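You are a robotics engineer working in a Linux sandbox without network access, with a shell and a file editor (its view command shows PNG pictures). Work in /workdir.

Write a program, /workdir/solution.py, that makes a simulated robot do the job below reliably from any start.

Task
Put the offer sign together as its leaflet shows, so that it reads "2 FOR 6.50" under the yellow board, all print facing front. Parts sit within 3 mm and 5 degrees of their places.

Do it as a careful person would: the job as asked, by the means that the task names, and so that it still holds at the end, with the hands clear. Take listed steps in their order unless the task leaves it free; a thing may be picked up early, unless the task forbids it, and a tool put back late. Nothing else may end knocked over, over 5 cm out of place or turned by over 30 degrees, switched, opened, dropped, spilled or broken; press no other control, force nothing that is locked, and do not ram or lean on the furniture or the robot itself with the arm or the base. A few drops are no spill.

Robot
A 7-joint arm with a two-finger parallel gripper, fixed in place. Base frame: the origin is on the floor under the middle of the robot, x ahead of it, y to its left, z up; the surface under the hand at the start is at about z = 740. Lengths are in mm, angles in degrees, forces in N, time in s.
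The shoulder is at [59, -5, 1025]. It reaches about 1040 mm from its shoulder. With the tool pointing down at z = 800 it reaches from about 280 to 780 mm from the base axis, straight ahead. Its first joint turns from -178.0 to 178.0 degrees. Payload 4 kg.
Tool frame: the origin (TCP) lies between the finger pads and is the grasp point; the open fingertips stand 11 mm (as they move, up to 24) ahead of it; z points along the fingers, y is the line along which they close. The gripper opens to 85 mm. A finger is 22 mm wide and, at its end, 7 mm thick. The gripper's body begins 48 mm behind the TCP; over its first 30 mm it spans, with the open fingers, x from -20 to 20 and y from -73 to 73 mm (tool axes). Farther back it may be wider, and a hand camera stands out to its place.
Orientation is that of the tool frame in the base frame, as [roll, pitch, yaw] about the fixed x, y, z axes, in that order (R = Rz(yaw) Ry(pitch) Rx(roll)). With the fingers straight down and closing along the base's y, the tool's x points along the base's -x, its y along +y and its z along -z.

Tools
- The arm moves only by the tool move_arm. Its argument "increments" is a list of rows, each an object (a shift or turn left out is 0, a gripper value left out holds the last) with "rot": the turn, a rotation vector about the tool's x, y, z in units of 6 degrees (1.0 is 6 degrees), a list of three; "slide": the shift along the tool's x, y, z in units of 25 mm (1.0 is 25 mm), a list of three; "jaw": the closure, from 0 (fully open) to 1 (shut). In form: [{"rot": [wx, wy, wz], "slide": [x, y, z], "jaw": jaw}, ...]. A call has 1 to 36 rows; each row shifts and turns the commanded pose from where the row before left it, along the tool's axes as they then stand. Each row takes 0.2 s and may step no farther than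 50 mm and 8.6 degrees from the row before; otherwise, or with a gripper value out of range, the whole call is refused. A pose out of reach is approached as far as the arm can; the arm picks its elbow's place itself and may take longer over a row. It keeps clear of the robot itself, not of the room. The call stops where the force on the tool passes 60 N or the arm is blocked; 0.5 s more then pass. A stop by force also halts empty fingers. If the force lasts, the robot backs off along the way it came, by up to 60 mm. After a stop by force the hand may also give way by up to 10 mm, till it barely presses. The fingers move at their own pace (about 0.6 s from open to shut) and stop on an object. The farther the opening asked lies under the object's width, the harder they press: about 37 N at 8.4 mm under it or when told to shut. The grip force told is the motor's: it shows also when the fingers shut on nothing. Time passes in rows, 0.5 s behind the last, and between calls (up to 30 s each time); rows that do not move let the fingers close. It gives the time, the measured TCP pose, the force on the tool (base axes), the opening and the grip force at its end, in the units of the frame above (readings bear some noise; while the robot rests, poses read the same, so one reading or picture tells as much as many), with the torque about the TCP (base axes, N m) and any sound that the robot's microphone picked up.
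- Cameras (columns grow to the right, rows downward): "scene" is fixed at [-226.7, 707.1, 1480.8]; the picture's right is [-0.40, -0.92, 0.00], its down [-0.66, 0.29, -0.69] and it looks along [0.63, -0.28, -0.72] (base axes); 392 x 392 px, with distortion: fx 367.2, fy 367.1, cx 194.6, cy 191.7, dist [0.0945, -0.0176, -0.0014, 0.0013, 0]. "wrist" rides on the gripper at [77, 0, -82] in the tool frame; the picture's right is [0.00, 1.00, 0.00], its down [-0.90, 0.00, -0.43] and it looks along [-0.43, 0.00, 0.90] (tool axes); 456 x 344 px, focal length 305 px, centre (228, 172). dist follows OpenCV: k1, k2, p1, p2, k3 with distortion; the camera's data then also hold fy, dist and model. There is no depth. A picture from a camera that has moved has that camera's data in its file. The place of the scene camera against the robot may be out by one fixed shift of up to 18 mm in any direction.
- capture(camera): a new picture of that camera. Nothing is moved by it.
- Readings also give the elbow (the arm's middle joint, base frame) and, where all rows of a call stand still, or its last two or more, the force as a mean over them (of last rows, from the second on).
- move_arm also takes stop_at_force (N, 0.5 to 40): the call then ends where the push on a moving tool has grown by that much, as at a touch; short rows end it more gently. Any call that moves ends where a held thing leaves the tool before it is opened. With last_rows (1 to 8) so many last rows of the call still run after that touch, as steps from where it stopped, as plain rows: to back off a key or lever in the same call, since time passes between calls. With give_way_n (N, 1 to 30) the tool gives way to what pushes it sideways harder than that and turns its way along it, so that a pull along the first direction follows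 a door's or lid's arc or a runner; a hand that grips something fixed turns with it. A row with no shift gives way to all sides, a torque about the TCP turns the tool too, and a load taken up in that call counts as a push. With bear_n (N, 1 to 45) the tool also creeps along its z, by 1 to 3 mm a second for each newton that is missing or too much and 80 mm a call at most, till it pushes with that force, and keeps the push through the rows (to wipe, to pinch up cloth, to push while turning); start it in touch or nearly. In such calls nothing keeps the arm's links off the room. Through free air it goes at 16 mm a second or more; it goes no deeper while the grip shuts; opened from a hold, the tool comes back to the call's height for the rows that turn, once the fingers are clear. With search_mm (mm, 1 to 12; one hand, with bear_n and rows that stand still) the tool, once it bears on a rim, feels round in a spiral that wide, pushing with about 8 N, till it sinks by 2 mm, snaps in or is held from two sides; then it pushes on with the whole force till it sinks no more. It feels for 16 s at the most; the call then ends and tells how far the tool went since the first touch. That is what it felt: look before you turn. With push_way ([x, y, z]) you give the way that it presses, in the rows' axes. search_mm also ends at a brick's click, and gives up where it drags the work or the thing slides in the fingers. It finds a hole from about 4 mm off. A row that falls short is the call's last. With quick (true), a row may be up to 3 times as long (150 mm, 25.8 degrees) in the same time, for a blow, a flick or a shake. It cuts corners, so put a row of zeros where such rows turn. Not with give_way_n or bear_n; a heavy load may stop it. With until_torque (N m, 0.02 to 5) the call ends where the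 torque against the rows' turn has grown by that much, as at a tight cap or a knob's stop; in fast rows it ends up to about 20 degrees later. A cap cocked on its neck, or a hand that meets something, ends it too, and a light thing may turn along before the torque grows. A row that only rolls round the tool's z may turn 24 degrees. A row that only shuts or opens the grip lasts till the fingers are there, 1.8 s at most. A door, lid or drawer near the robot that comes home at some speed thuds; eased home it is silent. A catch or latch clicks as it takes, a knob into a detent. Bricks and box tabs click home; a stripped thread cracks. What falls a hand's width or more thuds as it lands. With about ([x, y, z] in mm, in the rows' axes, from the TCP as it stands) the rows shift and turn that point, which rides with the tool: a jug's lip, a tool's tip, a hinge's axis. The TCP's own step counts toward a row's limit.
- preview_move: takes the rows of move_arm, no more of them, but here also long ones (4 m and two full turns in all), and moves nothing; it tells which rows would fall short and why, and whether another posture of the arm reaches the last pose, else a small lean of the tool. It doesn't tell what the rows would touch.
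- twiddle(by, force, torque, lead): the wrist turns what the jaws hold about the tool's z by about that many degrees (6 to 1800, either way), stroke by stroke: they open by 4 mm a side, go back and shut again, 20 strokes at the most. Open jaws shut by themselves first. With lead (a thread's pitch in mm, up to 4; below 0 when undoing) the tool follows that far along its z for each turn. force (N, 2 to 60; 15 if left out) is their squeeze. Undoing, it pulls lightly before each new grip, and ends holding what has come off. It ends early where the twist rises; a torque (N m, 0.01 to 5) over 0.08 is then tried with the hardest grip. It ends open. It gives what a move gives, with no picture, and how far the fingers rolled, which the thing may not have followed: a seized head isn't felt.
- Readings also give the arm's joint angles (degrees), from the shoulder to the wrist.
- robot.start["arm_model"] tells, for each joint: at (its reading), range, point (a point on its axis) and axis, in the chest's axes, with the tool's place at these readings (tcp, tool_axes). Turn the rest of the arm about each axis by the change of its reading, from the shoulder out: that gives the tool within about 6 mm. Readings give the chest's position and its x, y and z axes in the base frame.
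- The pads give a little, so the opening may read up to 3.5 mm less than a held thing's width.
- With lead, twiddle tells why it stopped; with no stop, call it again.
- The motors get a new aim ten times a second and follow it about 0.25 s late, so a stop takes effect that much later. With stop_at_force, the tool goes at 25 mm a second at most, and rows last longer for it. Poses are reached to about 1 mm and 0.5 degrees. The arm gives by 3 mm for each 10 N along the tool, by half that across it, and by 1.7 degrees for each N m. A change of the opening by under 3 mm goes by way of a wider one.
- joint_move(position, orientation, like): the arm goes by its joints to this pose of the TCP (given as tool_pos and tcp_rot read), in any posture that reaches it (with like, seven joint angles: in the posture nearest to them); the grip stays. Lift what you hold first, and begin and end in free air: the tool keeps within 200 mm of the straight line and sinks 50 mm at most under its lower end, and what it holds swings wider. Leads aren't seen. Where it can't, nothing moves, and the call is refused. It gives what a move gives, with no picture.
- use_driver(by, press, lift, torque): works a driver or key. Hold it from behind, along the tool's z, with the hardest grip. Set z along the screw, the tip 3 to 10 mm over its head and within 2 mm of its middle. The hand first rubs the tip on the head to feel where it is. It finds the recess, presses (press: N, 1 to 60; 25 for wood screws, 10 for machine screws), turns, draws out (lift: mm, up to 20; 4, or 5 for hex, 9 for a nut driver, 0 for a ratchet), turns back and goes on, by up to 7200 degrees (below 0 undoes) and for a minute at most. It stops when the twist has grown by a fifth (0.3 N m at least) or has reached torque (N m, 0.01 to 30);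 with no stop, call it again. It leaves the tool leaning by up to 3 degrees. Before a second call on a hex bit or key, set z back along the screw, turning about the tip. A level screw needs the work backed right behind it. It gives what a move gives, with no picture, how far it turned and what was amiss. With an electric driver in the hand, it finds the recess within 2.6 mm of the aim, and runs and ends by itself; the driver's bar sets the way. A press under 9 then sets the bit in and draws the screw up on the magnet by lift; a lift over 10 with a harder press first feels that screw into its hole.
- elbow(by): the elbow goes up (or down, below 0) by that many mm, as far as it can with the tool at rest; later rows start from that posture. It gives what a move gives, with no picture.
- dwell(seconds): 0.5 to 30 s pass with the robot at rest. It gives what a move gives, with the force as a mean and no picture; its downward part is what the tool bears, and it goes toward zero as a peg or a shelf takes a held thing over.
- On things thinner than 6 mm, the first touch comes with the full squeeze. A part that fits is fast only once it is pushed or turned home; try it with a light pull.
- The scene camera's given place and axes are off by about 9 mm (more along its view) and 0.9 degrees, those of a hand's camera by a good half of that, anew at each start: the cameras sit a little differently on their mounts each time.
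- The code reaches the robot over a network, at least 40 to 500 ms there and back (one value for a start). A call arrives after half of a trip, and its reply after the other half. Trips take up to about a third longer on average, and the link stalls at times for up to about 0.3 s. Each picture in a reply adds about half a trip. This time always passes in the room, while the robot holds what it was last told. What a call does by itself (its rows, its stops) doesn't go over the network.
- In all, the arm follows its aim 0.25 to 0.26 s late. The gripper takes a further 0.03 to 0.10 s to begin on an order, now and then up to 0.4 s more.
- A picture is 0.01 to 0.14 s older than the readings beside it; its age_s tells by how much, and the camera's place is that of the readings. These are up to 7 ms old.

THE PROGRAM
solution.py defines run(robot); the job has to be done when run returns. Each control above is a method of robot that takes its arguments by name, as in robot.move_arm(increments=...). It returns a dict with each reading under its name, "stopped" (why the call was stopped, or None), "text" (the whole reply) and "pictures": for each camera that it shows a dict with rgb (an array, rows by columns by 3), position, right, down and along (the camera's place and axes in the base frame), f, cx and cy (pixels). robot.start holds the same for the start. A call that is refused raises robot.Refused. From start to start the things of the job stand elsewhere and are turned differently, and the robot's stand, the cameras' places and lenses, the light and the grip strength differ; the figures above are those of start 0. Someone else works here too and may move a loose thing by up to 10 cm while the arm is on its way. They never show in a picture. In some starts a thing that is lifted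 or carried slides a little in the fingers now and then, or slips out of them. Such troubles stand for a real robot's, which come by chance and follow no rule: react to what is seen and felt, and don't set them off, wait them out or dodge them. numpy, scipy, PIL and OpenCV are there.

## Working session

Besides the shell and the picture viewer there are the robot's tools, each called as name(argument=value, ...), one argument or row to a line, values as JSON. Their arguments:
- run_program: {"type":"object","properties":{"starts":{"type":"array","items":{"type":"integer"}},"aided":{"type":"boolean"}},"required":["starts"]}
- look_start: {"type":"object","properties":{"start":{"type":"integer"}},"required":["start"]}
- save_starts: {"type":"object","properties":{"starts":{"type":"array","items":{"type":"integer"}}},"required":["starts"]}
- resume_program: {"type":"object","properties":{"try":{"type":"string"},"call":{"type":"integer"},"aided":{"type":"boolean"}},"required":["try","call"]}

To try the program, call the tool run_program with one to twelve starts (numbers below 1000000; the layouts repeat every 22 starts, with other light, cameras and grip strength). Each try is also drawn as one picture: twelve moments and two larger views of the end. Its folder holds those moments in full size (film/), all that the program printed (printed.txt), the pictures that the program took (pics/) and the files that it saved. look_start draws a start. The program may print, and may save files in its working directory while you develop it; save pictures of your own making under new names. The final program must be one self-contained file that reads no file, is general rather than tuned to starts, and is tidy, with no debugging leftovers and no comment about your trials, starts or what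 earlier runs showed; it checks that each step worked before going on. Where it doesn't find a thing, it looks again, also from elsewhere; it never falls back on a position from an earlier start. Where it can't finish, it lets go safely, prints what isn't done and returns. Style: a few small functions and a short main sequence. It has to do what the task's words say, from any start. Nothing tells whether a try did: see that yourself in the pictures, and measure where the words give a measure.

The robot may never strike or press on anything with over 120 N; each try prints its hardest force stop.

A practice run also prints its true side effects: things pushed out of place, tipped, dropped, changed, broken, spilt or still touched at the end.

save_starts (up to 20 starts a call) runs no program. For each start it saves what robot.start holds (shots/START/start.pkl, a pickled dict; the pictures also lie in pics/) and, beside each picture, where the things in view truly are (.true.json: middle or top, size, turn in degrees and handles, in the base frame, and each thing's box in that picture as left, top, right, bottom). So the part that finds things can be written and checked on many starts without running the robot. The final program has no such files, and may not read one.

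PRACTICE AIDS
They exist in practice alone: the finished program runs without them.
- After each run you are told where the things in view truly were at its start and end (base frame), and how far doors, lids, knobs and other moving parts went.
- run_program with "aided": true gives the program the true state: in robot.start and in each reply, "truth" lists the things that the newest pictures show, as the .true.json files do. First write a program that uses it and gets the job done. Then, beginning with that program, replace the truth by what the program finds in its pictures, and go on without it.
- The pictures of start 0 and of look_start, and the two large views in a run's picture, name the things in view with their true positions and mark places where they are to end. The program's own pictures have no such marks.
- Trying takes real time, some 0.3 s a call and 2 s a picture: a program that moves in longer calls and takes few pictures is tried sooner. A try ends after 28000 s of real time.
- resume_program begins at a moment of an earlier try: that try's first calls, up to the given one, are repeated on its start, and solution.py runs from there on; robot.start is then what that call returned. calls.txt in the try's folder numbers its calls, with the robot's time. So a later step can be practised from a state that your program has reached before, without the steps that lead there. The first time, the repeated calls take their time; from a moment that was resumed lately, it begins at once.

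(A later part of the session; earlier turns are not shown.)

```bash
cd /workdir && cat src/6_job.py
```

```text
# ---------------------------------------------------------------- finding the next part

def placed(bench, step):
    """The step's part as it is to end."""
    return Thing(step.shape, bench.the(bench.sign).T @ step.place if step.mates else step.place)


def inspect(bench, thing):
    """Measure a standing block or end piece from close by, and read its print."""
    sides = bearing(-thing.T[:, 1]) + np.array([-20, 20, -45, 45])
    view = bench.look_at(thing.centre, sides, (35, 25, 17, 0, -20), 220)
    seen = explain(view, BLOCKS if thing.shape in BLOCKS else [END], view.project(thing.centre), bench.around(thing))
    if seen.score < SURE and thing.score > CERTAIN and not bench.fresh:
        raise Trouble(f"a {thing.shape.name} is not where it was")
    seen = read_block(view, seen) if thing.shape in BLOCKS and seen.score > CERTAIN else seen
    bench.update(thing, seen)
    return seen


def locate_block(bench, step):
    unread = [t for t in bench.all(*BLOCKS) if t.text in (None, step.name)]
    for block in sorted(unread, key=lambda t: (not t.text, t.shape is not step.shape, bearing(t.centre))):
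        for _ in range(2):
            block = block if block.text else inspect(bench, block)
        if block.text == step.name:
            return block


def locate_end(bench, step):
    for end in bench.all(END):
        end = inspect(bench, end)
        if end.score > CERTAIN:
            return end


def track_post(view, post, span, others):
    """Measure a standing post, and which way its groove faces."""
    return best(track(view, post.turned(spin(yaw)), span, others, post.T @ up(15)) for yaw in range(0, 360, 90))


def locate_post(bench, step):
    rack = bench.the(RACK)
    side = bearing(rack.centre - bench.arm.shoulder)
    view = bench.look_at(rack.centre + (0, 0, 50), side + np.array([150, -150]), away=250)
    rack = bench.measure(view, rack, flat(5, 3))
    posts = [track_post(view, post.moved(rack.T), (0.6, 0.6, 0, 2, 2, 4), [rack]) for post in POSTS_IN_RACK]
    bench.things = bench.around(*bench.all(POST)) + [post for post in posts if post.score > SURE]
    return next(iter(bench.all(POST)), None)


def locate_board(bench, step):
    full = bench.the(FULL_STAND)
    view = bench.look_at(full.centre, [bench.near_side(full)], away=330)
    full = bench.measure(view, full, flat(5, 2))
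    stand = Thing(STAND, full.T)
    board = track(view, BOARD_IN_STAND.moved(full.T), (5, 0.5, 0, 2, 0, 0.3), [stand], full.T @ up(14))
    board = read_board(view, board, spin(180))
    bench.update(full, stand, board)
    return board


def locate_in_joint(bench, step):
    """The part, if two pictures show it in or just above its place."""
    sign, views = bench.the(bench.sign), []
    for side, slant in (bench.near_side(sign), 35), (bearing(sign.T[:, 0]), 15):
        part, sides = placed(bench, step), side + np.array([0, 25, -25, 180])
        views.append(bench.look_at(part.centre, sides, (slant, slant - 10), 190 + step.shape.size.max() / 2))
    bench.measure(views[1], sign, flat(8, 2), part.T, [part])
    part = placed(bench, step)
    part = (track_post if step.shape is POST else track)(views[0], part, (6, 0.4, 8, 0.5, 1, 1.5), bench.things)
    part = fit(part, views, pose(part.centre), (1, 1, 1, 1, 1, 1), bench.things)
    if part.score > SURE:
        bench.things.append(read_board(views[0], part, spin(180)) if step.shape is BOARD else part)
        return bench.things[-1]


def read_fallen(bench, views, part):
    """Tell a fallen part's front from its back. A board that topples keeps its ends where they were."""
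    views = sorted(views, key=lambda view: abs(facing(view, part)))
    if part.shape is BOARD:
        swapped = bench.left and part.T[:, 0] @ bench.left.T[:, 0] < 0
        return read_board(views[-1], part.turned(spin(180)) if swapped else part, DOWN)
    for view in views if part.shape in BLOCKS else ():
        part = read_block(view, part)
    return part


def doubtful(bench, shape):
    """Things noted as standing on the table that might really be the fallen part."""
    return [t for t in bench.all(*DOVETAILED) if t.shape.name == shape.name and not t.text
            and (t.score < CERTAIN or all(norm(t.centre - old.centre) > 8 for old in bench.before))]


def surroundings(bench, shape):
    """All other things, the sign as its single parts."""
    sign = bench.the(bench.sign)
    parts = [part.moved(sign.T) for part in [Thing(PLATE, pose()), *bench.seated]]
    return bench.around(sign, *doubtful(bench, shape)) + parts


def masks_of(views, shape, others):
    """Colour masks for a part that may lie behind the other things, or on those of another colour."""
    alike = [t for t in others if t.shape.colours[0] in shape.colours or t.shape is LEAFLET]
    tall = [t for t in others if t.shape not in (PLATE, RACK, STAND)]
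    return {view: np.maximum(colour_mask(view, shape, alike), colour_mask(view, shape, alike + tall)) for view in views}


def examine(bench, step, spot):
    """The part, however it lies, if pictures from four sides show it near this spot."""
    shape, others, side = step.shape, surroundings(bench, step.shape), bearing(spot - bench.arm.shoulder)
    views = [bench.look_at(spot, [side + turn], (35, 25, 12, 0), 190 + 0.7 * shape.size.max())
             for turn in (-135, -45, 45, 135)]
    part = read_fallen(bench, views, explain_fallen(masks_of(views, shape, others), shape, spot, others))
    right = part.text == step.name if part.text or shape in BLOCKS and part.upright else True
    if right and part.score > SURE:
        same = [t for t in doubtful(bench, shape) if distance(t.centre[None], part.solids) < 10]
        bench.things = bench.around(*same) + [part]
        return part


def locate_fallen(bench, step):
    masks = masks_of(bench.views, step.shape, surroundings(bench, step.shape))
    for spot in patches(masks, step.shape, (bench.left or placed(bench, step)).centre)[:3]:
        part = examine(bench, step, spot)
        if part:
            return part


def locate(bench, step):
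    ways = [locate_fallen, step.locate] if bench.left else [step.locate, locate_fallen]
    for way in [locate_in_joint] + ways if bench.left and step.mates else ways:
        part = way(bench, step)
        if part:
            return part
    raise Trouble(f'the part "{step.name}" is not to be found')


# ---------------------------------------------------------------- handling

Grasp = namedtuple("Grasp", "T width cost")
Approach = namedtuple("Approach", "cost T opening")
Way = namedtuple("Way", "cost action")
BACK = up(-55)
SKEWS = list(product((0, -11, 11), (0, -15, 15, -30, 30), (0, -20, 20)))
SIDES = [spin(180), pose(), spin(90), spin(270), pose(turn=(90, 0, 0)), pose(turn=(-90, 0, 0))]


@lru_cache(None)
def grasps(shape):
    """Tool poses in the part's axes. The first is from its top, with the camera over its tongue."""
    points = {POST: [(0, 0, z) for z in (81, 50, 95, 15)], BOARD: [(x, 0, 54) for x in (0, -45, 45, -90, 90)]}
    points, found = points.get(shape, [(0, 0, 26)]), []
    for point, side, lean, depth in product(points, SIDES, [*range(0, 360, 15), -9, 9], (6, 1, -3)):
        across = abs(side[:3, 1]) > 0.5
        width = TENON if point[2] < 20 else shape.size[across][0]
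        if shape.size[across] < OPEN and depth + shape.size.min() / 2 > 2:
            tips = pose(np.where(across, shape.centre, point)) @ side @ DOWN @ pose(turn=(0, lean, 0)) @ up(depth)
            T = tips @ up(-fingertip(width))
            if distance(shape.points, hand_at(T, width).solids[4:]).min() > 0:
                found.append(Grasp(T, width, 1 + (6 - depth) / 10 + 0.3 * (not across[1]) + points.index(point) / 3))
    return found


def approach(bench, part, where, grasp, askew=False, lift=40):
    """The easiest way to this grasp with the part at that pose; its cost is infinite where there is none."""
    ways, pivot = [Approach(np.inf, None, None)], up(fingertip(grasp.width) - 12)
    for shift, roll, yaw in SKEWS if askew else SKEWS[:15:3] if grasp.width < 5 else SKEWS[:1]:
        T, skew = where @ grasp.T, abs(roll) + abs(yaw)
        if shift or skew:
            T = pose(shift * T[:3, 0] * (1, 1, 0)) @ T @ pivot @ pose(turn=(roll, 0, yaw)) @ inv(pivot)
        span = grasp.width + 0.55 * skew
        if T[2, 2] > -0.45 or span > OPEN - 5:
            continue
        height = min(hand_at(T, span).height, hand_at(T, span + 9).height)
        if height > 0.1 and all(map(bench.arm.reaches, (T, T @ BACK, up(lift) @ T))):
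            gap = bench.clearance([hand_at(on_way, span + 9) for on_way in (T, T @ up(-28), up(lift) @ T)], part)
            cost = grasp.cost + 6 * (1 + T[2, 2]) + (abs(shift) + skew) / 10 + ramp(gap, 12, 0) + ramp(height, 2, 0)
            ways += [Approach(cost, T, span + (9 if skew else np.clip(6 + gap, 9, 18)))] * int(gap > 1.5)
    return min(ways, key=lambda way: way.cost)


def free_spots(bench, part):
    """A few roomy, bare places amid the things seen on the table, and so away from its edge."""
    area = cv2.convexHull(np.float32(np.vstack(bench.area)))
    others = np.vstack([thing.points[:, :2] for thing in bench.things if thing is not part])
    patch = np.mgrid[-4:5, -4:5, :1].reshape(3, -1).T
    patch = patch[norm(patch, axis=1) < 4.2] * (part.shape.size.max() / 8 + 2)
    rated, spots = [], []
    for turn, radius in product(range(-45, 46, 3), range(400, 661, 20)):
        spot = bench.outward(bench.ahead + turn, radius)[:3, 3]
        margin, room = cv2.pointPolygonTest(area, tuple(spot[:2]), True), norm(others - spot[:2], axis=1).min()
        bare, seen = np.sum([[sample(mask, view.project(spot + patch)[None]).sum()
                              for mask in (view.masks["table"], view.free)] for view in bench.views], 0)
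        if margin > 25 and bare > 0.8 * seen and room > patch.max() + 5:
            rated.append((min(room, 100) + min(margin, 60) / 2 - norm(spot - part.centre) / 20, tuple(spot)))
    for _, spot in sorted(rated, reverse=True):
        if all(norm(other - spot) > 70 for other in spots):
            spots.append(np.array(spot))
    return spots[:4]


def attitudes(shape):
    """The turns with which the shape stands firmly, and those with which it lies."""
    lying = [(90, 0, 0), (-90, 0, 0), (0, 90, 0), (0, -90, 0)]
    return ([(0, 0, 0)], lying[:3]) if shape in DOVETAILED else ([], lying if shape is POST else lying[:2])


def rests(bench, part, turns):
    """Poses of the part on the table, tipped by each of these turns. The board lies overhanging the rack."""
    turns = [spin(yaw) @ pose(turn=turn) for turn, yaw in product(turns, range(0, 360, 30))]
    if part.shape is not BOARD:
        return [on_table(part.shape, spot, turn).T for spot, turn in product(free_spots(bench, part), turns)]
    return [rack.T @ up(RACK.size[2] - TABLE) @ on_table(BOARD, turn[:3, 2] * (RACK.size / 2 - 10), turn).T
            for rack, turn in product(bench.all(RACK), turns)]


def easiest_rest(bench, part, grasp):
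    goals = rests(bench, part, sum(attitudes(part.shape), []))
    costs = [approach(bench, part, goal, grasp).cost for goal in goals]
    if min(costs, default=np.inf) == np.inf:
        raise Trouble(f"there is no room to put the {part.shape.name} down")
    return goals[np.argmin(costs)]


def way_in(bench, step, part, grasp):
    """The easiest way to put the part in its place with this grasp. If that leaves it turned, it is taken again."""
    ways = [Way(np.inf, None)]
    if part.shape not in DOVETAILED or grasp is grasps(part.shape)[0] or not step.mates:
        for yaw in {POST: (0, 90, -90, 180), BOARD: (0, 180)}.get(part.shape, [0]):
            turned = step._replace(place=step.place @ spin(yaw))
            goal = placed(bench, turned).T
            cost = approach(bench, part, goal, grasp, lift=step.depth + HOVER).cost + 4 * bool(yaw)
            ways.append(Way(cost, partial(insert, bench, turned) if step.mates else partial(set_aside, bench, step, goal)))
    return min(ways, key=lambda way: way.cost)


def plan(bench, step, part, first):
    """Given the first cost of each grasp: which one to take, and whether to set the part in or down with it."""
    shape, stops = part.shape, []
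    ways = [way_in(bench, step, part, grasp) for grasp in grasps(shape)]
    for turns in [], *attitudes(shape):
        for goal in rests(bench, part, turns) if turns else ():
            stops.append((goal, np.array([approach(bench, part, goal, grasp).cost for grasp in grasps(shape)])))
        for goal, costs in stops * 2:
            onward = min(costs + [way.cost for way in ways]) + norm(goal - part.T, axis=0) @ (0.1, 0, 0, 0.002)
            ways = [way if way.cost <= cost else Way(cost, partial(set_aside, bench, step, goal))
                    for way, cost in zip(ways, costs + onward)]
        total = np.add(first, [way.cost for way in ways])
        if total.min() < np.inf:
            return total.argmin(), ways[total.argmin()].action
    raise Trouble(f"the {shape.name} cannot be handled where it is")


def pick(bench, part, grasp, way):
    arm, aim = bench.arm, inv(part.T) @ way.T
    arm.grip(way.opening)
    bench.travel(way.T @ BACK)
    span = (0, 3, 0, 0, 0, 0.3) if part.shape is BOARD and part.upright else flat(3, 3)
    part = bench.measure(bench.snap(), part, span, pose(part.centre) @ spin(bearing(part.T[:, 0])))
    arm.go(part.T @ aim, stop_at_force=4)
    arm.grip(0)
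    if not grasp.width - 2.5 < arm.opening < way.opening - 4:
        raise Trouble(f"the fingers missed the {part.shape.name}")
    off = inv(arm.tool) @ part.T @ grasp.T
    bench.update(part)
    bench.held = [replace(part, T=pose(off[:3, 3] * (1, 0, 1), turn_of(off) * (0, 1, 0)) @ inv(grasp.T))]
    bench.grasp, bench.before, bench.fresh = grasp, list(bench.things), False
    arm.go(up(40) @ arm.aim, stop_at_force=15)


def take(bench, step, part):
    """Pick the part up and return what to do with it. Where it is hemmed in, it is taken askew and laid free."""
    choice = grasps(part.shape)
    ways = [approach(bench, part, part.T, grasp) for grasp in choice]
    if min(way.cost for way in ways) < np.inf:
        index, action = plan(bench, step, part, [way.cost for way in ways])
    else:
        ways = [approach(bench, part, part.T, grasp, askew=True) for grasp in choice]
        index = np.argmin([way.cost for way in ways])
        if ways[index].cost == np.inf:
            raise Trouble(f"the fingers cannot get at the {part.shape.name}")
        action = partial(set_aside, bench, step, easiest_rest(bench, part, choice[index]))
    pick(bench, part, choice[index], ways[index])
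    return action


def look_in_hand(bench):
    """Take a picture, and measure from it how the part now sits in the fingers."""
    if not bench.holding():
        raise Trouble("the part has slipped out of the fingers")
    view, tool, part = bench.snap(), bench.arm.tool, bench.held[0]
    if part.shape is not BOARD:
        seen = track(view, part.moved(tool), (10, 0.3, 16, 0.2, 6, 0.2), frame=tool)
        bench.held = [seen.moved(inv(tool)) if seen.score > 0.3 else part]
    return view


def release(bench):
    arm, width = bench.arm, bench.grasp.width
    bench.left = bench.held.pop().moved(arm.tool)
    arm.grip(width + np.clip(6 + bench.clearance([hand_at(arm.tool, width + 9)]), 9, 18))
    arm.go(arm.aim @ BACK, step=10)


def set_down(bench, goal):
    bench.travel(up(35) @ goal @ bench.grasp.T)
    look_in_hand(bench)
    bench.arm.move(up(-4) @ goal @ inv(bench.held[0].T), step=2, stop_at_force=3)
    if (bench.arm.tool @ bench.held[0].T - goal)[2, 3] > 14:
        raise Trouble("something is in the way on the table")
    release(bench)


def set_aside(bench, step, goal):
    """Put the held part down for a new grasp. Returns it if it lies; standing, it is found like any other."""
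    set_down(bench, goal)
    if not bench.left.upright:
        return examine(bench, step, bench.left.centre)
    bench.things, bench.left = bench.things + [replace(bench.left, T=goal)], None


# ---------------------------------------------------------------- assembly

Step = namedtuple("Step", "name shape locate place mates depth")
WORDING = ("2", "FOR", "6.", "5", "0")
HOVER = 20


def leaflet_steps():
    """place is on the foot, mates are the parts that take this one, depth is how far it slides in."""
    x = -102.9
    for index, name in enumerate((*WORDING, "end piece")):
        shape = SHAPE_OF.get(name, END)
        half = shape.solids[..., 0].max()
        yield Step(name, shape, locate_end if shape is END else locate_block, pose((x + 0.3 + half, 0, 12)), [index], 50)
        x += 0.3 + 2 * half
    yield Step("left post", POST, locate_post, pose((-118.9, 0, 32)), [0], 30)
    yield Step("right post", POST, locate_post, pose((118.9, 0, 32), (0, 0, 180)), [6], 30)
    yield Step("board", BOARD, locate_board, up(74), [7, 8], 63)


def sight_joint(bench, step):
    """With the part over its joint: its seat, and how far the joint's mouth lies off that."""
    aside = pose((70, 50, 0)) if step.shape is BOARD else pose()
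    over = up(step.depth + HOVER) @ bench.the(bench.sign).T @ step.place @ inv(bench.held[0].T)
    bench.travel(bench.arm.raised(min(over @ aside, over @ DOWN @ aside @ DOWN, key=lambda T: norm(bench.arm.wrist(T))), 0))
    view, sign = look_in_hand(bench), bench.the(bench.sign)
    sign = bench.measure(view, sign, flat(4, 1.5), sign.T @ step.place)
    parts, shifts = [part.moved(sign.T) for part in bench.seated], []
    for mate in [parts[index] for index in step.mates]:
        others = bench.around(sign) + [part for part in parts if part is not mate] + [Thing(PLATE, sign.T)]
        shifts.append(fit(mate, [view], sign.T, flat(0.5, 0), others).centre - mate.centre)
    return sign.T @ step.place, pose(np.mean(shifts, axis=0))


def enter(bench, step):
    """Dab the held part on its joint, in a widening spiral, till it goes in. Returns its seat."""
    arm = bench.arm
    play, spread, depth, force = {POST: (0, (0.8, 0.8), 12, 4), BOARD: (0, (1.6, 0.5), 20, 2.5)}.get(
        step.shape, (0.5, (0.35, 0.35), 12, 4))
    for count in range(14):
        seat, shift = sight_joint(bench, step)
        x, y = spin(137.5 * count)[:2, 0] * np.sqrt(count) * spread
        mouth = shift @ seat @ pose((x + play, y, step.depth)) @ inv(bench.held[0].T)
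        arm.go(up(HOVER - 2) @ mouth, step=10)
        if all(arm.move(up(z) @ mouth, step=pace, stop_at_force=force) for z, pace in ((4, 3), (-depth, 1.2))):
            if (arm.tool - mouth)[:, 3] @ seat[:, 0] < 1.7 or step.shape not in DOVETAILED:
                return seat
        arm.go(up(HOVER) @ mouth, step=4)
    raise Trouble(f"the {step.shape.name} does not enter its joint")


def insert(bench, step):
    """Slide the held part home, wiggling it if it catches, and let go. Returns the part as it is then seen."""
    def at(*offset):
        return seat @ pose(offset) @ inv(bench.held[0].T)

    arm, seat = bench.arm, enter(bench, step)
    arm.move(at(0, 0, 9), step=4, stop_at_force=10)
    arm.move(at(0, 0, -6), step=1.2, stop_at_force=8)
    for width in (2, 3):
        short = (arm.tool - at(0, 0, 0))[2, 3]
        if short > 2.5:
            wiggle = [at(x * width, y * width, short - 2.5) for x, y in ((0, 0), (-0.3, 1), (-0.6, -1), (0, 0))]
            arm.move(*wiggle, at(0, 0, -6), step=0.8, stop_at_force=12)
    release(bench)
    return locate_in_joint(bench, step)


def in_place(bench, step, part):
    """A spare need only stand as it did; one that stands well off its place was put there by someone."""
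    place = placed(bench, step)
    shift, turn = norm(part.centre - place.centre), norm(turn_of(inv(place.T) @ part.T))
    return shift < 3 and turn < 5 if step.mates else part.upright and (turn < 22 or shift > 40)


def bring(bench, step):
    """Handle the step's part till it is seen in its place."""
    part = None
    if bench.held:
        first = [0 if grasp is bench.grasp else np.inf for grasp in grasps(step.shape)]
        part = plan(bench, step, bench.held[0].moved(bench.arm.tool), first)[1]()
    for _ in range(6):
        part = part or locate(bench, step)
        if in_place(bench, step, part):
            bench.grasp = bench.left = None
            return part
        part = take(bench, step, part)()
    raise Trouble(f"the {step.shape.name} does not stay in its place")


def set_in(bench, step):
    """Bring the part into its joint; from then on it belongs to the sign."""
    part, sign = bring(bench, step), bench.the(bench.sign)
    bench.seated.append(Thing(step.shape, step.place))
    bench.sign = joined(PLATE, *bench.seated)
    bench.things = bench.around(sign, part) + [Thing(bench.sign, sign.T)]


def note_spares(bench):
    """Steps that stand the unused blocks back as they are now, should a falling part knock them over."""
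    steps = [Step(text, SHAPE_OF[text], locate_block, None, [], 0) for text in SHAPE_OF if text not in WORDING]
    found = [(step, locate_block(bench, step)) for step in steps]
    return [step._replace(place=block.T) for step, block in found if block]


def back_off(bench):
    if not bench.holding():
        bench.arm.grip(bench.arm.opening + 10)
    bench.arm.move(bench.arm.raised(bench.arm.aim, max(bench.arm.aim[2, 3], TABLE + 150)), stop_at_force=15)


def persist(bench, action, *arguments):
    """Do the action; where it goes wrong, look at the table again, from other places, and retry."""
    for attempt in range(6):
        try:
            if attempt or not bench.things:
                back_off(bench)
                bench.survey(inset=1.5 * attempt)
            return action(bench, *arguments)
        except (Trouble, bench.robot.Refused) as trouble:
            last = trouble
    raise Trouble(last)


def withdraw(bench):
    """Put down whatever is still held, and take the hand clear."""
    if bench.holding():
        set_down(bench, easiest_rest(bench, bench.held[0].moved(bench.arm.tool), bench.grasp))
    bench.travel(bench.overview(bench.ahead))


def run(robot):
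    bench, steps = Bench(robot), list(leaflet_steps())
    try:
        persist(bench, Bench.calibrate)
        steps += persist(bench, note_spares)
        while steps:
            persist(bench, set_in if steps[0].mates else bring, steps[0])
            steps.pop(0)
    except Trouble as trouble:
        print(f"Not seen in place: {', '.join(step.name for step in steps)}. Reason: {trouble}.")
    try:
        persist(bench, withdraw)
    except Trouble as trouble:
        print(f"The hand is not clear: {trouble}.")
```

```bash
cd /workdir && cat src/3_print.py src/4_arm.py src/5_bench.py
```

```text
# The left 30 mm of each block's front, in cells of 3 mm.
PRINTS = dict(zip(("2", "5", "0", "3", "6.", "8.", "FOR"), np.array([".+#".index(c) for c in "".join("""
..++##++.. .++++++++. ...++++... ..++###+.. ...+##+... ..++##++.. ..........
.+######+. .+#######. ..+####+.. .+######+. ..+#####.. .+######.. ..........
.+##++###. .+##+++++. .+###+##+. .+##++###. .+###+##+. .###++##+. ..........
.+#+..+##. .+##...... .+##+.+##. .+#+..+##. .+##..+++. .##+..##+. .####.+###
......+##. .+##++++.. .###..+##. ......+##. .##++++... .+##..##+. +#++++##+#
.....+##+. .+######+. .##+..+##+ ....####+. .######+.. ..######.. +#+..+#+..
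....+###+. .+##++###. .##+...##+ ....####+. .#######+. ..######.. +##+++#...
...+##++.. ..++..+##+ .##+...##+ ....++###. .##+..+#+. .+#+++##+. +#++++#..+
..+##+.... .......##+ .+#+..+##. .++...+##+ .##+..+##. .##+..+##. .#....#+++
.+##+..... .+++...##+ .+#+..+#+. .##+..+##+ .+#+..+#+. .##+..+#+. .+....++++
.++++++++. .++++.+++. .++++++++. .+##++###. .+##++##+. .+##+++#+. ..........
.+++++++++ ..+++++++. ..++++++.. ..++###++. ..+####+.. ..++++++.. ..........
.++++++++. ....+++... ...++++... ...+++++.. ...++++... ...++++... ..........
""".split())]).reshape(13, 7, 10).transpose(1, 0, 2)))


def front_of(view, thing, image, xs, zs):
    """The image as it lies on the thing's front face, seen square on."""
    x, z = np.meshgrid(xs, zs)
    return sample(image, view.project(apply(thing.T, np.dstack([x, 0 * x - thing.shape.size[1] / 2, z]))))


def facing(view, thing):
    return -thing.T[:3, 1] @ unit(view.eye - thing.centre)


def read_block(view, block):
    """The block with its front where the print is, and with its text if that shows."""
    shown = block if facing(view, block) > 0 else block.turned(DOWN)
    if facing(view, shown) < 0.2:
        return block
    left = 2 - block.shape.solids[..., 0].max()
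    face = front_of(view, shown, view.image, left + np.arange(0, 30, 0.5), np.arange(43, 4, -0.5))
    ink = cv2.resize(face[..., 1], (10, 13), interpolation=cv2.INTER_AREA)
    if ink.std() < 0.08 * np.median(face[..., 0]):
        return shown.turned(DOWN)
    likeness, text = max((np.corrcoef(ink.ravel(), cells.ravel())[0, 1], text) for text, cells in PRINTS.items()
                         if SHAPE_OF[text] is block.shape)
    return replace(shown, text=text) if likeness > 0.75 else block


def read_board(view, board, flip):
    """The board, flipped if need be so that its front is where the red print is."""
    shown = board if facing(view, board) > 0 else board.turned(flip)
    face = front_of(view, shown, view.image, np.arange(-80, 80), np.arange(28, 52))
    redness = np.log((face[..., 0] + 8) / (face[..., 1] + 8))
    return shown if np.ptp(np.percentile(redness, (25, 85))) > 0.25 else shown.turned(flip)


# ---------------------------------------------------------------- the arm

UPPER_ARM, FOREARM, HAND, REACH = 421.0, 314.0, 310.0, 729.0
SWEEP = 85.0  # Turned farther, the raised elbow comes near the robot's body.


class Arm:
    """Moves the tool to poses. aim is the pose last commanded."""

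    def __init__(self, robot):
        start = robot.start
        self.robot, self.reply = robot, start
        self.shoulder = np.array(start["arm_model"]["point"][1]) @ start["chest axes"] + start["chest position"]
        self.aim = self.tool

    @property
    def tool(self):
        turn = Rotation.from_euler("xyz", self.reply["tcp_rot"], degrees=True)
        return pose(self.reply["tool_pos"], turn.as_rotvec(degrees=True))

    @property
    def opening(self):
        return float(np.clip(self.reply["gripper_width"], 0, OPEN))

    @property
    def cramped(self):
        """Whether the arm's own posture cut the last move short."""
        return "out of reach" in self.reply["text"] or "robot's body" in self.reply["text"]

    def wrist(self, T):
        return apply(T, (0, 0, -HAND)) - self.shoulder

    def posture(self, T):
        """With the elbow up: how far it stands out, and the forearm's direction."""
        wrist = self.wrist(T)
        span = min(norm(wrist), REACH)
        along = (UPPER_ARM ** 2 - FOREARM ** 2 + span ** 2) / (2 * span)
        upward = unit((0, 0, wrist @ wrist) - wrist * wrist[2])
        elbow = unit(wrist) * along + upward * np.sqrt(max(UPPER_ARM ** 2 - along ** 2, 0))
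        return elbow[:2] @ unit(wrist[:2]), unit(wrist - elbow)

    def last_joint(self, T):
        return bearing(self.posture(T)[1] @ T[:3, :3])

    def reaches(self, T):
        """Whether the pose is within the joints' ranges, with the wrist bent downward."""
        wrist, (elbow, forearm) = self.wrist(T), self.posture(T)
        downward = np.cross(unit(np.cross((0, 0, 1), wrist)), forearm)
        return (norm(wrist) <= REACH and norm(wrist[:2]) > 240 and elbow > 40 and abs(self.last_joint(T)) < 167
                and -0.35 < T[:3, 2] @ forearm < 0.9 and T[:3, 2] @ downward > 0.25)

    def raised(self, T, z):
        """The pose lifted to that height, and drawn in as far as the arm's reach demands."""
        T = up(max(z - T[2, 3], 0)) @ T
        wrist = self.wrist(T)
        excess = norm(wrist[:2]) - np.sqrt(max(REACH ** 2 - wrist[2] ** 2, 0))
        return pose(-max(excess, 0) * unit(wrist * (1, 1, 0))) @ T

    def between(self, start, goal, step):
        """Poses from start to goal, rolling the way that the last joint allows."""
        def numbers(T, joint):
            roll, around = bearing((T[0, 0] - T[1, 1], T[1, 0] + T[0, 1])), bearing(self.wrist(T)) + joint
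            return np.r_[T[:3, 3], turn_of(T @ DOWN @ spin(-roll)), around + wrap(roll - around)]

        now = self.reply["joint angles"][6] if np.allclose(start, self.aim) else 0
        first, last = now + wrap(self.last_joint(start) - now), self.last_joint(goal)
        if abs(wrap(last - first)) < 25:
            last = first + wrap(last - first)
        a, b = numbers(start, first), numbers(goal, last)
        count = int(max(norm((b - a)[:3]) / step, norm((b - a)[3:]) / 7)) + 2
        return [pose(n[:3], n[3:6]) @ spin(n[6]) @ DOWN for n in np.linspace(a, b, count)]

    def move(self, *goals, step=25, **options):
        """Go through the goals. Returns whether the arm got there without a stop."""
        poses = [self.aim]
        for goal in goals:
            if not np.allclose(goal, poses[-1]):
                poses += self.between(poses[-1], goal, step)[1:] + [goal]
        poses += poses[-1:] * 2
        rows = [{"slide": list(D[:3, 3] / 25), "rot": list(turn_of(D) / 6)}
                for D in inv(poses[:-1]) @ poses[1:]]
        for first in range(0, len(rows), 36):
            self.reply = self.robot.move_arm(increments=rows[first:first + 36], **options)
            if self.reply["stopped"] or self.cramped:
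                self.aim = self.tool
                return False
        error = inv(poses[-1]) @ self.tool
        trust = 0 if norm(self.reply["ft_force"]) > 3 else 0.4 if norm(error[:3, 3]) < 1.2 else 0.9
        self.aim = poses[-1] @ pose(trust * error[:3, 3], trust * turn_of(error))
        return True

    def go(self, *goals, **options):
        if not self.move(*goals, **options):
            raise Trouble(f"the arm stopped on its way ({self.reply['stopped'] or 'out of reach'})")

    def untangle(self, goal):
        """Go by the joints, high above the table, to the elbow-up posture of this pose."""
        self.move(self.raised(self.aim, TABLE + 350), stop_at_force=15)
        if self.tool[2, 3] < TABLE + 250:
            raise Trouble("the arm cannot get clear of the table")
        angles = Rotation.from_matrix(goal[:3, :3]).as_euler("xyz", degrees=True)
        self.reply = self.robot.joint_move(position=list(goal[:3, 3]), orientation=list(angles),
                                           like=[bearing(self.wrist(goal)), 25, 0, 70, 0, 70, self.last_joint(goal)])
        self.aim = self.tool

    def raise_elbow(self):
        if abs(self.reply["joint angles"][2]) > 28:
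            self.reply = self.robot.elbow(by=200)
            self.aim = self.tool

    def grip(self, opening):
        self.reply = self.robot.move_arm(increments=[{"jaw": 1 - min(opening, OPEN) / OPEN}, {}, {}])


# ---------------------------------------------------------------- the table

class Bench:
    """What is known of the things on the table, and ways of moving and looking among them.

    held lists the part in the hand, posed in the tool frame; left is that part where it left the hand.
    before lists what stood about at the last pick; fresh tells that there was no pick since the survey.
    """

    def __init__(self, robot):
        self.robot, self.arm, self.mount = robot, Arm(robot), pose()
        self.things, self.before, self.views, self.area, self.fresh = [], [], [], [], False
        self.held, self.grasp, self.left = [], None, None
        self.sign, self.seated, self.heading = FOOT, [TOWER_ON_FOOT], np.zeros(3)
        scene = robot.start["pictures"]["scene"]
        eye, along = np.array(scene["position"]), np.array(scene["along"])
        middle = eye + along * (TABLE - eye[2]) / along[2]
        self.ahead = np.clip(bearing(middle - self.arm.shoulder), 10 - SWEEP, SWEEP - 10)

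    def all(self, *shapes):
        return [thing for thing in self.things if thing.shape in shapes]

    def the(self, shape):
        if not self.all(shape):
            raise Trouble(f"no {shape.name} is in sight")
        return self.all(shape)[0]

    def update(self, old, *new):
        self.things = [thing for thing in self.things if thing is not old] + list(new)

    def around(self, *things):
        """Whatever else is on the table or in the hand."""
        return [t for t in self.things if t not in things] + [t.moved(self.arm.tool) for t in self.held]

    def near_side(self, thing):
        """The bearing of that long side of the thing which faces the robot."""
        return bearing(thing.T[:, 1] * np.sign(thing.T[:3, 1] @ (self.arm.shoulder - thing.centre)))

    def loaded_hand(self, T):
        return [hand_at(T, self.arm.opening)] + [part.moved(T) for part in self.held]

    def clearance(self, moving, ignore=None):
        """The least gap, up to 40 mm, between the moving things and those on the table."""
        points, solids = np.vstack([t.points for t in moving]), np.vstack([t.solids for t in moving])
        gaps = [40]
        for thing in self.things:
            near = (abs(apply(inv(thing.T), points) - thing.shape.centre) < thing.shape.size / 2 + 45).all(1)
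            if near.any() and thing is not ignore:
                gaps += [distance(points[near], thing.solids).min(), distance(thing.points[::2], solids).min()]
        return min(gaps)

    def route(self, goal):
        """Up, across and down: above the height of the blocks, and clear of all taller things."""
        arm = self.arm
        for z in np.arange(min(arm.aim[2, 3], goal[2, 3], TABLE + 400), TABLE + 480, 10):
            start, end = arm.raised(arm.aim, z), arm.raised(goal, z)
            if all(min(t.height for t in moving) > 56 and self.clearance(moving) > 20
                   for moving in map(self.loaded_hand, arm.between(start, end, 20))):
                break
        return start, end, goal

    def travel(self, goal):
        self.arm.raise_elbow()
        try:
            self.arm.go(*self.route(goal))
        except Trouble:
            if not self.arm.cramped:
                raise
            self.arm.untangle(self.overview(self.ahead))
            self.arm.go(*self.route(goal))

    def snap(self):
        return View(self.robot.capture(camera="wrist")["pictures"]["wrist"], self.arm.opening, self.mount)

    def look_from(self, T):
        self.travel(T)
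        if not self.held and self.arm.opening < OPEN - 3:
            self.arm.grip(OPEN)
        return self.snap()

    def holding(self):
        """Whether the part is still between the fingers."""
        if self.held and not 0.5 < self.arm.opening / self.grasp.width < 1.6:
            self.left = self.held.pop().moved(self.arm.tool)
        return bool(self.held)

    def measure(self, view, thing, span, frame=None, hiding=()):
        """Update the thing's pose from this picture."""
        seen = track(view, thing, span, [*self.around(thing), *hiding], frame)
        if seen.score < 0.4:
            raise Trouble(f"the {thing.shape.name} is not where it was")
        self.update(thing, seen)
        return seen

    def look_at(self, target, sides, slants=(25, 12, 0), away=230):
        """A picture of the target from the first slant and side that the hand can get to."""
        def effort(T):
            tilt, twist = np.degrees(np.arccos(min(-T[2, 2], 1))), abs(self.arm.last_joint(T))
            return 3 * tilt + 2 * max(twist - 150, 0) + 2 * len(self.arm.between(self.arm.aim, T, 50))

        from_robot = [(slant, bearing(self.arm.shoulder - target)) for slant in (10, 25, 40)]
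        for slant, side in [*product(slants, sides), *from_robot]:
            eye = pose(target) @ spin(side) @ pose(turn=(0, slant, 0)) @ up(away) @ DOWN
            poses = [eye @ spin(roll) @ pose(turn=(pitch, 0, 0)) @ inv(CAMERA)
                     for roll, pitch in product(range(0, 360, 15), (-3, 14))]
            for T in sorted(filter(self.arm.reaches, poses), key=effort):
                if T[2, 2] < -0.65 and min(hand_at(T).height, self.clearance([hand_at(T)])) > 25:
                    return self.look_from(T)
        raise Trouble("there is no way to get a close look")

    def outward(self, azimuth, radius):
        """A frame on the table, its x pointing away from the robot."""
        return pose((*self.arm.shoulder[:2], TABLE), (0, 0, azimuth)) @ pose((radius, 0, 0))

    def overview(self, azimuth, lean=24):
        return self.outward(azimuth, 480) @ up(690) @ DOWN @ pose(turn=(0, lean, 0)) @ up(HAND)

    def survey(self, inset=0):
        """Look over the table and note where everything stands."""
        right, left = np.clip([self.ahead - 48, self.ahead + 48], -SWEEP, SWEEP)
        stations = zip(np.linspace(right + inset, left - inset, 9), [24, 4] * 5)
        views = [self.look_from(self.overview(*station)) for station in stations]
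        emptied = any(part and part.shape is BOARD for part in [self.left, *self.held, *self.seated])
        things = find(views, [self.sign], 1, [], self.heading)
        things += find(views, [STAND if emptied else FULL_STAND], 1, things)
        if things:
            behind = pose((*things[-1].centre[:2], TABLE), (0, 0, bearing(things[-1].centre - self.arm.shoulder)))
            things.append(find_leaflet(views, behind @ pose((200, 0, 0), (0, 0, -90))))
        things += find(views, [RACK], 1, things)
        things += [post.moved(t.T) for t in things if t.shape is RACK and not emptied for post in POSTS_IN_RACK]
        things += find(views, BLOCKS, 7, things)
        if END not in [t.shape for t in self.seated + self.held]:
            things += find(views, [END], 1, things)
        self.views, self.things, self.fresh = views, things, True
        self.area += [t.points[:, :2] for t in things if t.score > CERTAIN]

    def calibrate(self):
        """Find how the camera sits on its mount, from pictures of the foot taken from all sides."""
        foot = self.the(self.sign)
        side, others = bearing(foot.centre - self.arm.shoulder), self.around(foot)
        views = [self.look_at(foot.centre, [side + turn], away=270) for turn in (-135, -45, 45, 135)]
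        foot, views[0].mount = max((fit_mount(views, foot.turned(spin(yaw)), others) for yaw in (0, 180)),
                                   key=lambda result: result[0].score)
        views += [self.look_at(TOWER_ON_FOOT.moved(foot.T).centre, [side + turn], away=200) for turn in (90, -90)]
        if fit(foot, views, foot.T, flat(5, 1), others, (5, 4, 3, 2, 2), (5, 5, 5, 0.6, 0.6, 0.6)).score < 0.45:
            raise Trouble("the pictures of the foot do not agree")
        self.mount, self.heading, self.ahead = views[0].mount, foot.T[:3, 0], side
        self.survey()
```

```bash
cd /workdir && cat dev/chk.py dev/lib.py dev/dbg.py build.sh; ls dev; ls; ls -d runs/* tries/* 2>/dev/null | tail -30
```

```text
exec(open('/workdir/dev/lib.py').read())
import re
STEPS=list(leaflet_steps()); S={s.name:s for s in STEPS}
@lru_cache(None)
def sign_shape(name):
    k=[s.name for s in STEPS].index(name); return joined(PLATE,TOWER_ON_FOOT,*[Thing(s.shape,s.place) for s in STEPS[:k]])
def checks(pat='0[12][4-9]_* 021_*'):
    for R in sorted(sum([glob.glob('/workdir/runs/'+p) for p in pat.split()],[])):
        if not os.path.exists(R+'/log.txt'): continue
        pics=[]; seat=None
        for l in open(R+'/log.txt'):
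            m=re.match(r'  \[pic (\d+)',l)
            if m: pics.append(int(m[1]))
            if 'PICKED' in l: seat=None
            if 'SEAT' in l: seat=np.array(re.findall(r'-?\d+\.\d*',l)[:3],float)
            m=re.match(r'  CHECK (.*?) (absent|\d\.\d\d.*)$',l)
            if m and m[1] in S: yield R,pics[-2:],m[1],m[2],seat
def setup(R,ns,name):
    views=[load(f'{R}/v{n:03d}.pkl') for n in ns]; T=things(views[1])
    sign=[t for t in T if t.shape.name=='foot'][0]; others=[t for t in T if t is not sign]
    return views,Thing(sign_shape(name),sign.T),others,S[name]
import glob,pickle,json,time,sys,os
os.environ['OPENBLAS_NUM_THREADS']='1'
for f in sorted(glob.glob('/workdir/src/[0-9]_*.py')): exec(compile(open(f).read(),f,'exec'))
np.set_printoptions(precision=2,suppress=True,linewidth=200)
def load(f,mount=None):
    r=pickle.load(open(f,'rb')); v=View(r['pictures']['wrist'],r['gripper_width'],r.get('mount',np.eye(4)) if mount is None else mount); v.r=r; return v
def draw(v,things,sc=2,text=True,fingers=False):
    im=cv2.resize((255*(v.r['pictures']['wrist']['rgb']/255.)**.75).astype('uint8'),None,fx=sc,fy=sc,interpolation=cv2.INTER_CUBIC)
    for t in things:
        e=v.edges(t); d,w=v.nearest_steps(e,2)
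        for p,ww,dd in zip(e.pixels,w,d):
            cv2.circle(im,tuple(np.round(((p+.5)*sc-.5)*16).astype(int).tolist()),8 if sc<3 else 14,(0,255,0) if ww>.4 and abs(dd)<.7 else (0,0,255),-1,cv2.LINE_AA,4)
        if text: cv2.putText(im,'%s %.2f'%((t.text or t.shape.name[-5:]),t.score),tuple((np.clip(v.project(t.centre),8,[420,340])*sc+[8,0]).astype(int).tolist()),0,.42,(255,255,255))
    if fingers:
        cs,_=cv2.findContours(cv2.resize(np.uint8(v.cover(v.fingers)),None,fx=sc,fy=sc),cv2.RETR_LIST,cv2.CHAIN_APPROX_NONE); cv2.drawContours(im,cs,-1,(255,0,255))
    return im
def sheet(L,cols,name='/workdir/pics/a.png'):
    L=list(L)
    while len(L)%cols: L.append(L[0]*0)
    cv2.imwrite(name,np.vstack([np.hstack(L[i:i+cols]) for i in range(0,len(L),cols)])[...,::-1])
_ALL=[FIGURE,POINTED,WORD,END,TOWER,POST,BOARD,RACK,STAND,LEAFLET,FOOT,FULL_STAND]
def unpack(p):
    s=[s for s in _ALL if s.solids.shape==p[2].shape and abs(s.solids-p[2]).max()<4]
    return Thing(s[0] if s else Shape(p[0],' '.join(p[1]),p[2],p[3]),p[4],p[5],p[6])
def things(v,k='things'): return [unpack(p) for p in v.r[k]]
def crop(im,c,sc,w,h):
    M=np.float32([[1,0,w/2-c[0]*sc],[0,1,h/2-c[1]*sc]]).round(); return cv2.warpAffine(im,M,(w,h))
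def d6(T): return '%s %s'%(T[:3,3].round(2),turn_of(T).round(2))

if os.path.exists('/workdir/pics/a.png'): os.remove('/workdir/pics/a.png')


# ================================================================ development only
import pickle as _pk, time as _tm
np.set_printoptions(precision=2, suppress=True, linewidth=200)
_LOG = open('log.txt', 'w') if __name__ != 'solution' else None
def _p(*a): print(*a, file=_LOG, flush=True)
_S = dict(n=0, bench=None, log=[])
def _nm(t): return (t.text or t.shape.name + ('%d' % (t.shape.size[0] - 5) if t.shape.name == 'block' else ''))
def _d(T): return '%s %s' % (T[:3, 3].round(1), turn_of(T).round(1))
def _pack(t): return (t.shape.name, t.shape.colours, t.shape.solids, t.shape.step, t.T.copy(), t.score, t.text)
def _wrap(owner, name, after=None, before=None):
    f = owner[name] if isinstance(owner, dict) else getattr(owner, name)
    def g(*a, **k):
        if before: before(*a, **k)
        r = f(*a, **k)
        if after: after(r, *a, **k)
        return r
    if isinstance(owner, dict): owner[name] = g
    else: setattr(owner, name, g)
def _snap(self):
    r = self.robot.capture(camera="wrist"); _S['n'] += 1
    d = {**self.arm.reply, **r, 'mount': self.mount, 'things': [_pack(t) for t in self.things], 'held': [_pack(t.moved(self.arm.tool)) for t in self.held], 'ahead': self.ahead}
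    _pk.dump(d, open('v%03d.pkl' % _S['n'], 'wb'))
    v = View(r["pictures"]["wrist"], self.arm.opening, self.mount); v.n = _S['n']
    _p('  [pic %d call %d t=%.0f]' % (_S['n'], _S.get('calls', 0), self.arm.reply['clock']), 'q', np.array(self.arm.reply['joint angles']).round())
    return v
Bench.snap = _snap
def _moved(r, self, *goals, **k):
    e = inv(goals[-1]) @ self.tool
    if not r or k.get('stop_at_force') or norm(e[:3, 3]) > 4:
        _p('  move', r, k, 'err', _d(e), 'F', self.reply['ft_force'], 'Tq', self.reply['ft_torque'], 'w', self.reply['gripper_width'], (self.reply['stopped'] or '').replace('the force on the tool changed by as much as was asked','touch').split('; the comm')[0], 'call', _S.get('calls'))
    if not r and self.cramped: _p('  CRAMPED', np.round(self.reply['joint angles']), [l for l in self.reply['text'].split('\n') if 'reach' in l])
_wrap(Arm, 'move', _moved)
_wrap(Bench, 'survey', lambda r, s, *a, **k: _p('SURVEY', '; '.join('%s %s %.0f %.2f' % (_nm(t), t.centre.round()[:2], bearing(t.T[:, 0]), t.score) for t in s.things)))
_wrap(globals(), 'fit_mount', lambda r, v, *a, **k: _p('MOUNT', _d(r[1]), 'score %.2f' % r[0].score, 'foot', _d(r[0].T)))
def _fitlog(tag):
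    def f(r, view, thing, *a, **k):
        if _S.get('quiet'): return
        v = view[0] if isinstance(view, list) else view
        _S['log'].append((v.n, tag, _pack(r)))
        _p('   ', tag, _nm(r), '%.2f' % r.score, _d(inv(thing.T) @ r.T) if isinstance(thing, Thing) and tag in ('track', 'mate') else _d(r.T))
    return f
for _n in ('track', 'explain', 'read_block', 'read_board'): _wrap(globals(), _n, _fitlog(_n))
for _n in ('find', 'fit_mount'): _wrap(globals(), _n, lambda *a, **k: _S.update(quiet=False), lambda *a, **k: _S.update(quiet=True))
_wrap(globals(), 'bring', lambda r, b, s: (_p('DONE', s.name), _S.update(done=_S['calls'])), lambda b, s: (_S.update(step=s), _p('STEP', s.name, 'call', _S['calls'])))
_wrap(Bench, 'calibrate', lambda r, b: _p('MOUNT2', _d(b.mount)))
_wrap(globals(), 'plan', lambda r, b, s, t, f: _p('  PLAN', _nm(t), _d(t.T), 'w%.0f c%.1f ->' % (grasps(t.shape)[r[0]].width, f[r[0]]), r[1].func.__qualname__, _d(r[1].args[2]) if len(r[1].args) > 2 else 'joint %.0f' % bearing(r[1].args[1].place[:, 0])))
def _picked(r, b, t, g, w):
    _p('  PICKED', _nm(t), 'grasp', _d(g.T), 'skew', _d(inv(t.T @ g.T) @ w.T), 'w', b.arm.opening, b.arm.reply['grasp_force'])
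    if _S['step'].name in _DROPS: _DROPS.remove(_S['step'].name); _S['drop'] = True
_wrap(globals(), 'pick', _picked)
_wrap(globals(), 'sight_joint', lambda r, b, s: _p('    shift', r[0][:3, :3].T @ r[1][:3, 3]))
_wrap(globals(), 'release', before=lambda b: _p('  SEAT', _d(inv(b.the(b.sign).T @ _S['step'].place) @ b.arm.tool @ b.held[0].T)) if b.all(b.sign) and _S['step'].mates else 0)
_wrap(globals(), 'locate_in_joint', lambda r, b, s: _p('  CHECK', s.name, '%.2f %s' % (r.score, _d(pose(-s.shape.centre) @ inv(b.the(b.sign).T @ s.place) @ r.T @ pose(s.shape.centre))) if r else 'absent'))
_wrap(globals(), 'patches', lambda r, m, s, n: _p('  PATCHES near', n.round(), r[:5].round().tolist()))
def _fallen(r, m, s, spot, o):
    _p('  FALLEN', _nm(r), '%.2f' % r.score, 'pics', [v.n for v in m], r.centre, 'up', r.T[2, :3])
    _S['log'] += [(v.n, 'fallen', _pack(r)) for v in m]
    _pk.dump(([v.n for v in m], _pack(r), spot, [_pack(t) for t in o]), open('fallen%03d.pkl' % _S['n'], 'wb'))
_wrap(globals(), 'explain_fallen', _fallen)
_DROPS = []
_ti = Trouble.__init__
def _tinit(s, *a): _ti(s, *a); _p('TROUBLE', *a, 'call', _S['calls'])
Trouble.__init__ = _tinit
_KEYS = ('stopped text clock tool_pos tcp_rot ft_force ft_torque gripper_width grasp_force elbow pictures truth').split() + ['joint angles', 'mean force', 'chest position', 'chest axes']
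class _Robot:
    def __init__(s, r): s._r = r
    def __getattr__(s, n):
        a = getattr(s._r, n)
        if n in ('start', 'Refused'): return a
        def f(**k):
            _S['calls'] = _S.get('calls', 0) + 1
            if _S['calls'] - _S.get('done', 0) > 330: raise RuntimeError('too many calls')
            if _S.get('drop') and n == 'move_arm' and len(k['increments']) > 6:
                rows = k['increments']; rng = np.random.default_rng(int(abs(rows[3]['slide'][0] + rows[-4]['slide'][2]) * 1e9))
                m = rng.integers(1, len(rows) - 2); rows[m]['jaw'] = max(0, 1 - (_S['w'] + 6) / 85); _S['drop'] = False
                a(increments=rows[:m + 3]); r = a(increments=[{}, {'jaw': 1}, {}]); _S['calls'] += 1
                r['stopped'] = 'INJECTED the held thing left the tool'
            else: r = a(**k)
            _S['w'] = r.get('gripper_width', _S.get('w'))
            if n in ('elbow', 'joint_move'): _p('  ' + n, np.array(r['joint angles']).round(), r['stopped'] or '')
            extra = {x: r[x] for x in r if x not in _KEYS and not x.startswith(('joints allow', 'stops so', 'taken', 'stopped in', 'out of reach'))}
            if extra: _p('  EXTRA', n, _S['calls'], extra)
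            return r
        return f
_run = run
def run(robot):
    t = _tm.process_time()
    try: _run(_Robot(robot))
    except Exception as e:
        import traceback; _p(traceback.format_exc()); print('EXC', repr(e))
    finally:
        _pk.dump(_S['log'], open('fits.pkl', 'wb'))
        _p('END cpu %.0f pics %d calls %d' % (_tm.process_time() - t, _S['n'], _S['calls']))
_SETS = None
_run2 = run
def run(robot):
    if _SETS:
        k = int(abs(robot.start['pictures']['scene']['position'][0]) * 10) % len(_SETS); _DROPS.extend(_SETS[k]); _p('DROPS', _DROPS)
    _run2(robot)
#!/bin/bash
cd /workdir; cat src/[0-9]_*.py > solution.py
[ "$1" = final ] || { cat dev/dbg.py >> solution.py; echo "$1" >> solution.py; }
python3 -c "import solution" && wc -l solution.py
ba.py
base.py
brief.sh
chk.py
dbg.py
drops.py
ed.py
geo.py
geo2.py
kin.py
lib.py
masks.py
pecks.py
plan.py
real.py
sheet.py
show.py
slides.py
t1.py
t10.py
t11.py
t12.py
t13.py
t14.py
t2.py
t3.py
t4.py
t5.py
t6.py
t7.py
t8.py
t9.py
vis0.py
vs.py
x1.py
bak
build.sh
dev
pics
runs
shots
solution.py
src
start0
runs/019_start207
runs/019_start208
runs/019_start209
runs/019_start210
runs/019_start211
runs/020_start211
runs/021_start220
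runs/021_start221
runs/021_start222
runs/021_start223
runs/021_start224
runs/021_start225
runs/021_start226
runs/021_start227
runs/021_start228
runs/021_start229
runs/021_start230
runs/021_start231
runs/022_start220
runs/023_start230
runs/024_start232
runs/024_start233
runs/024_start234
runs/024_start235
runs/024_start236
runs/024_start237
runs/024_start238
runs/024_start239
runs/024_start240
runs/024_start241
```

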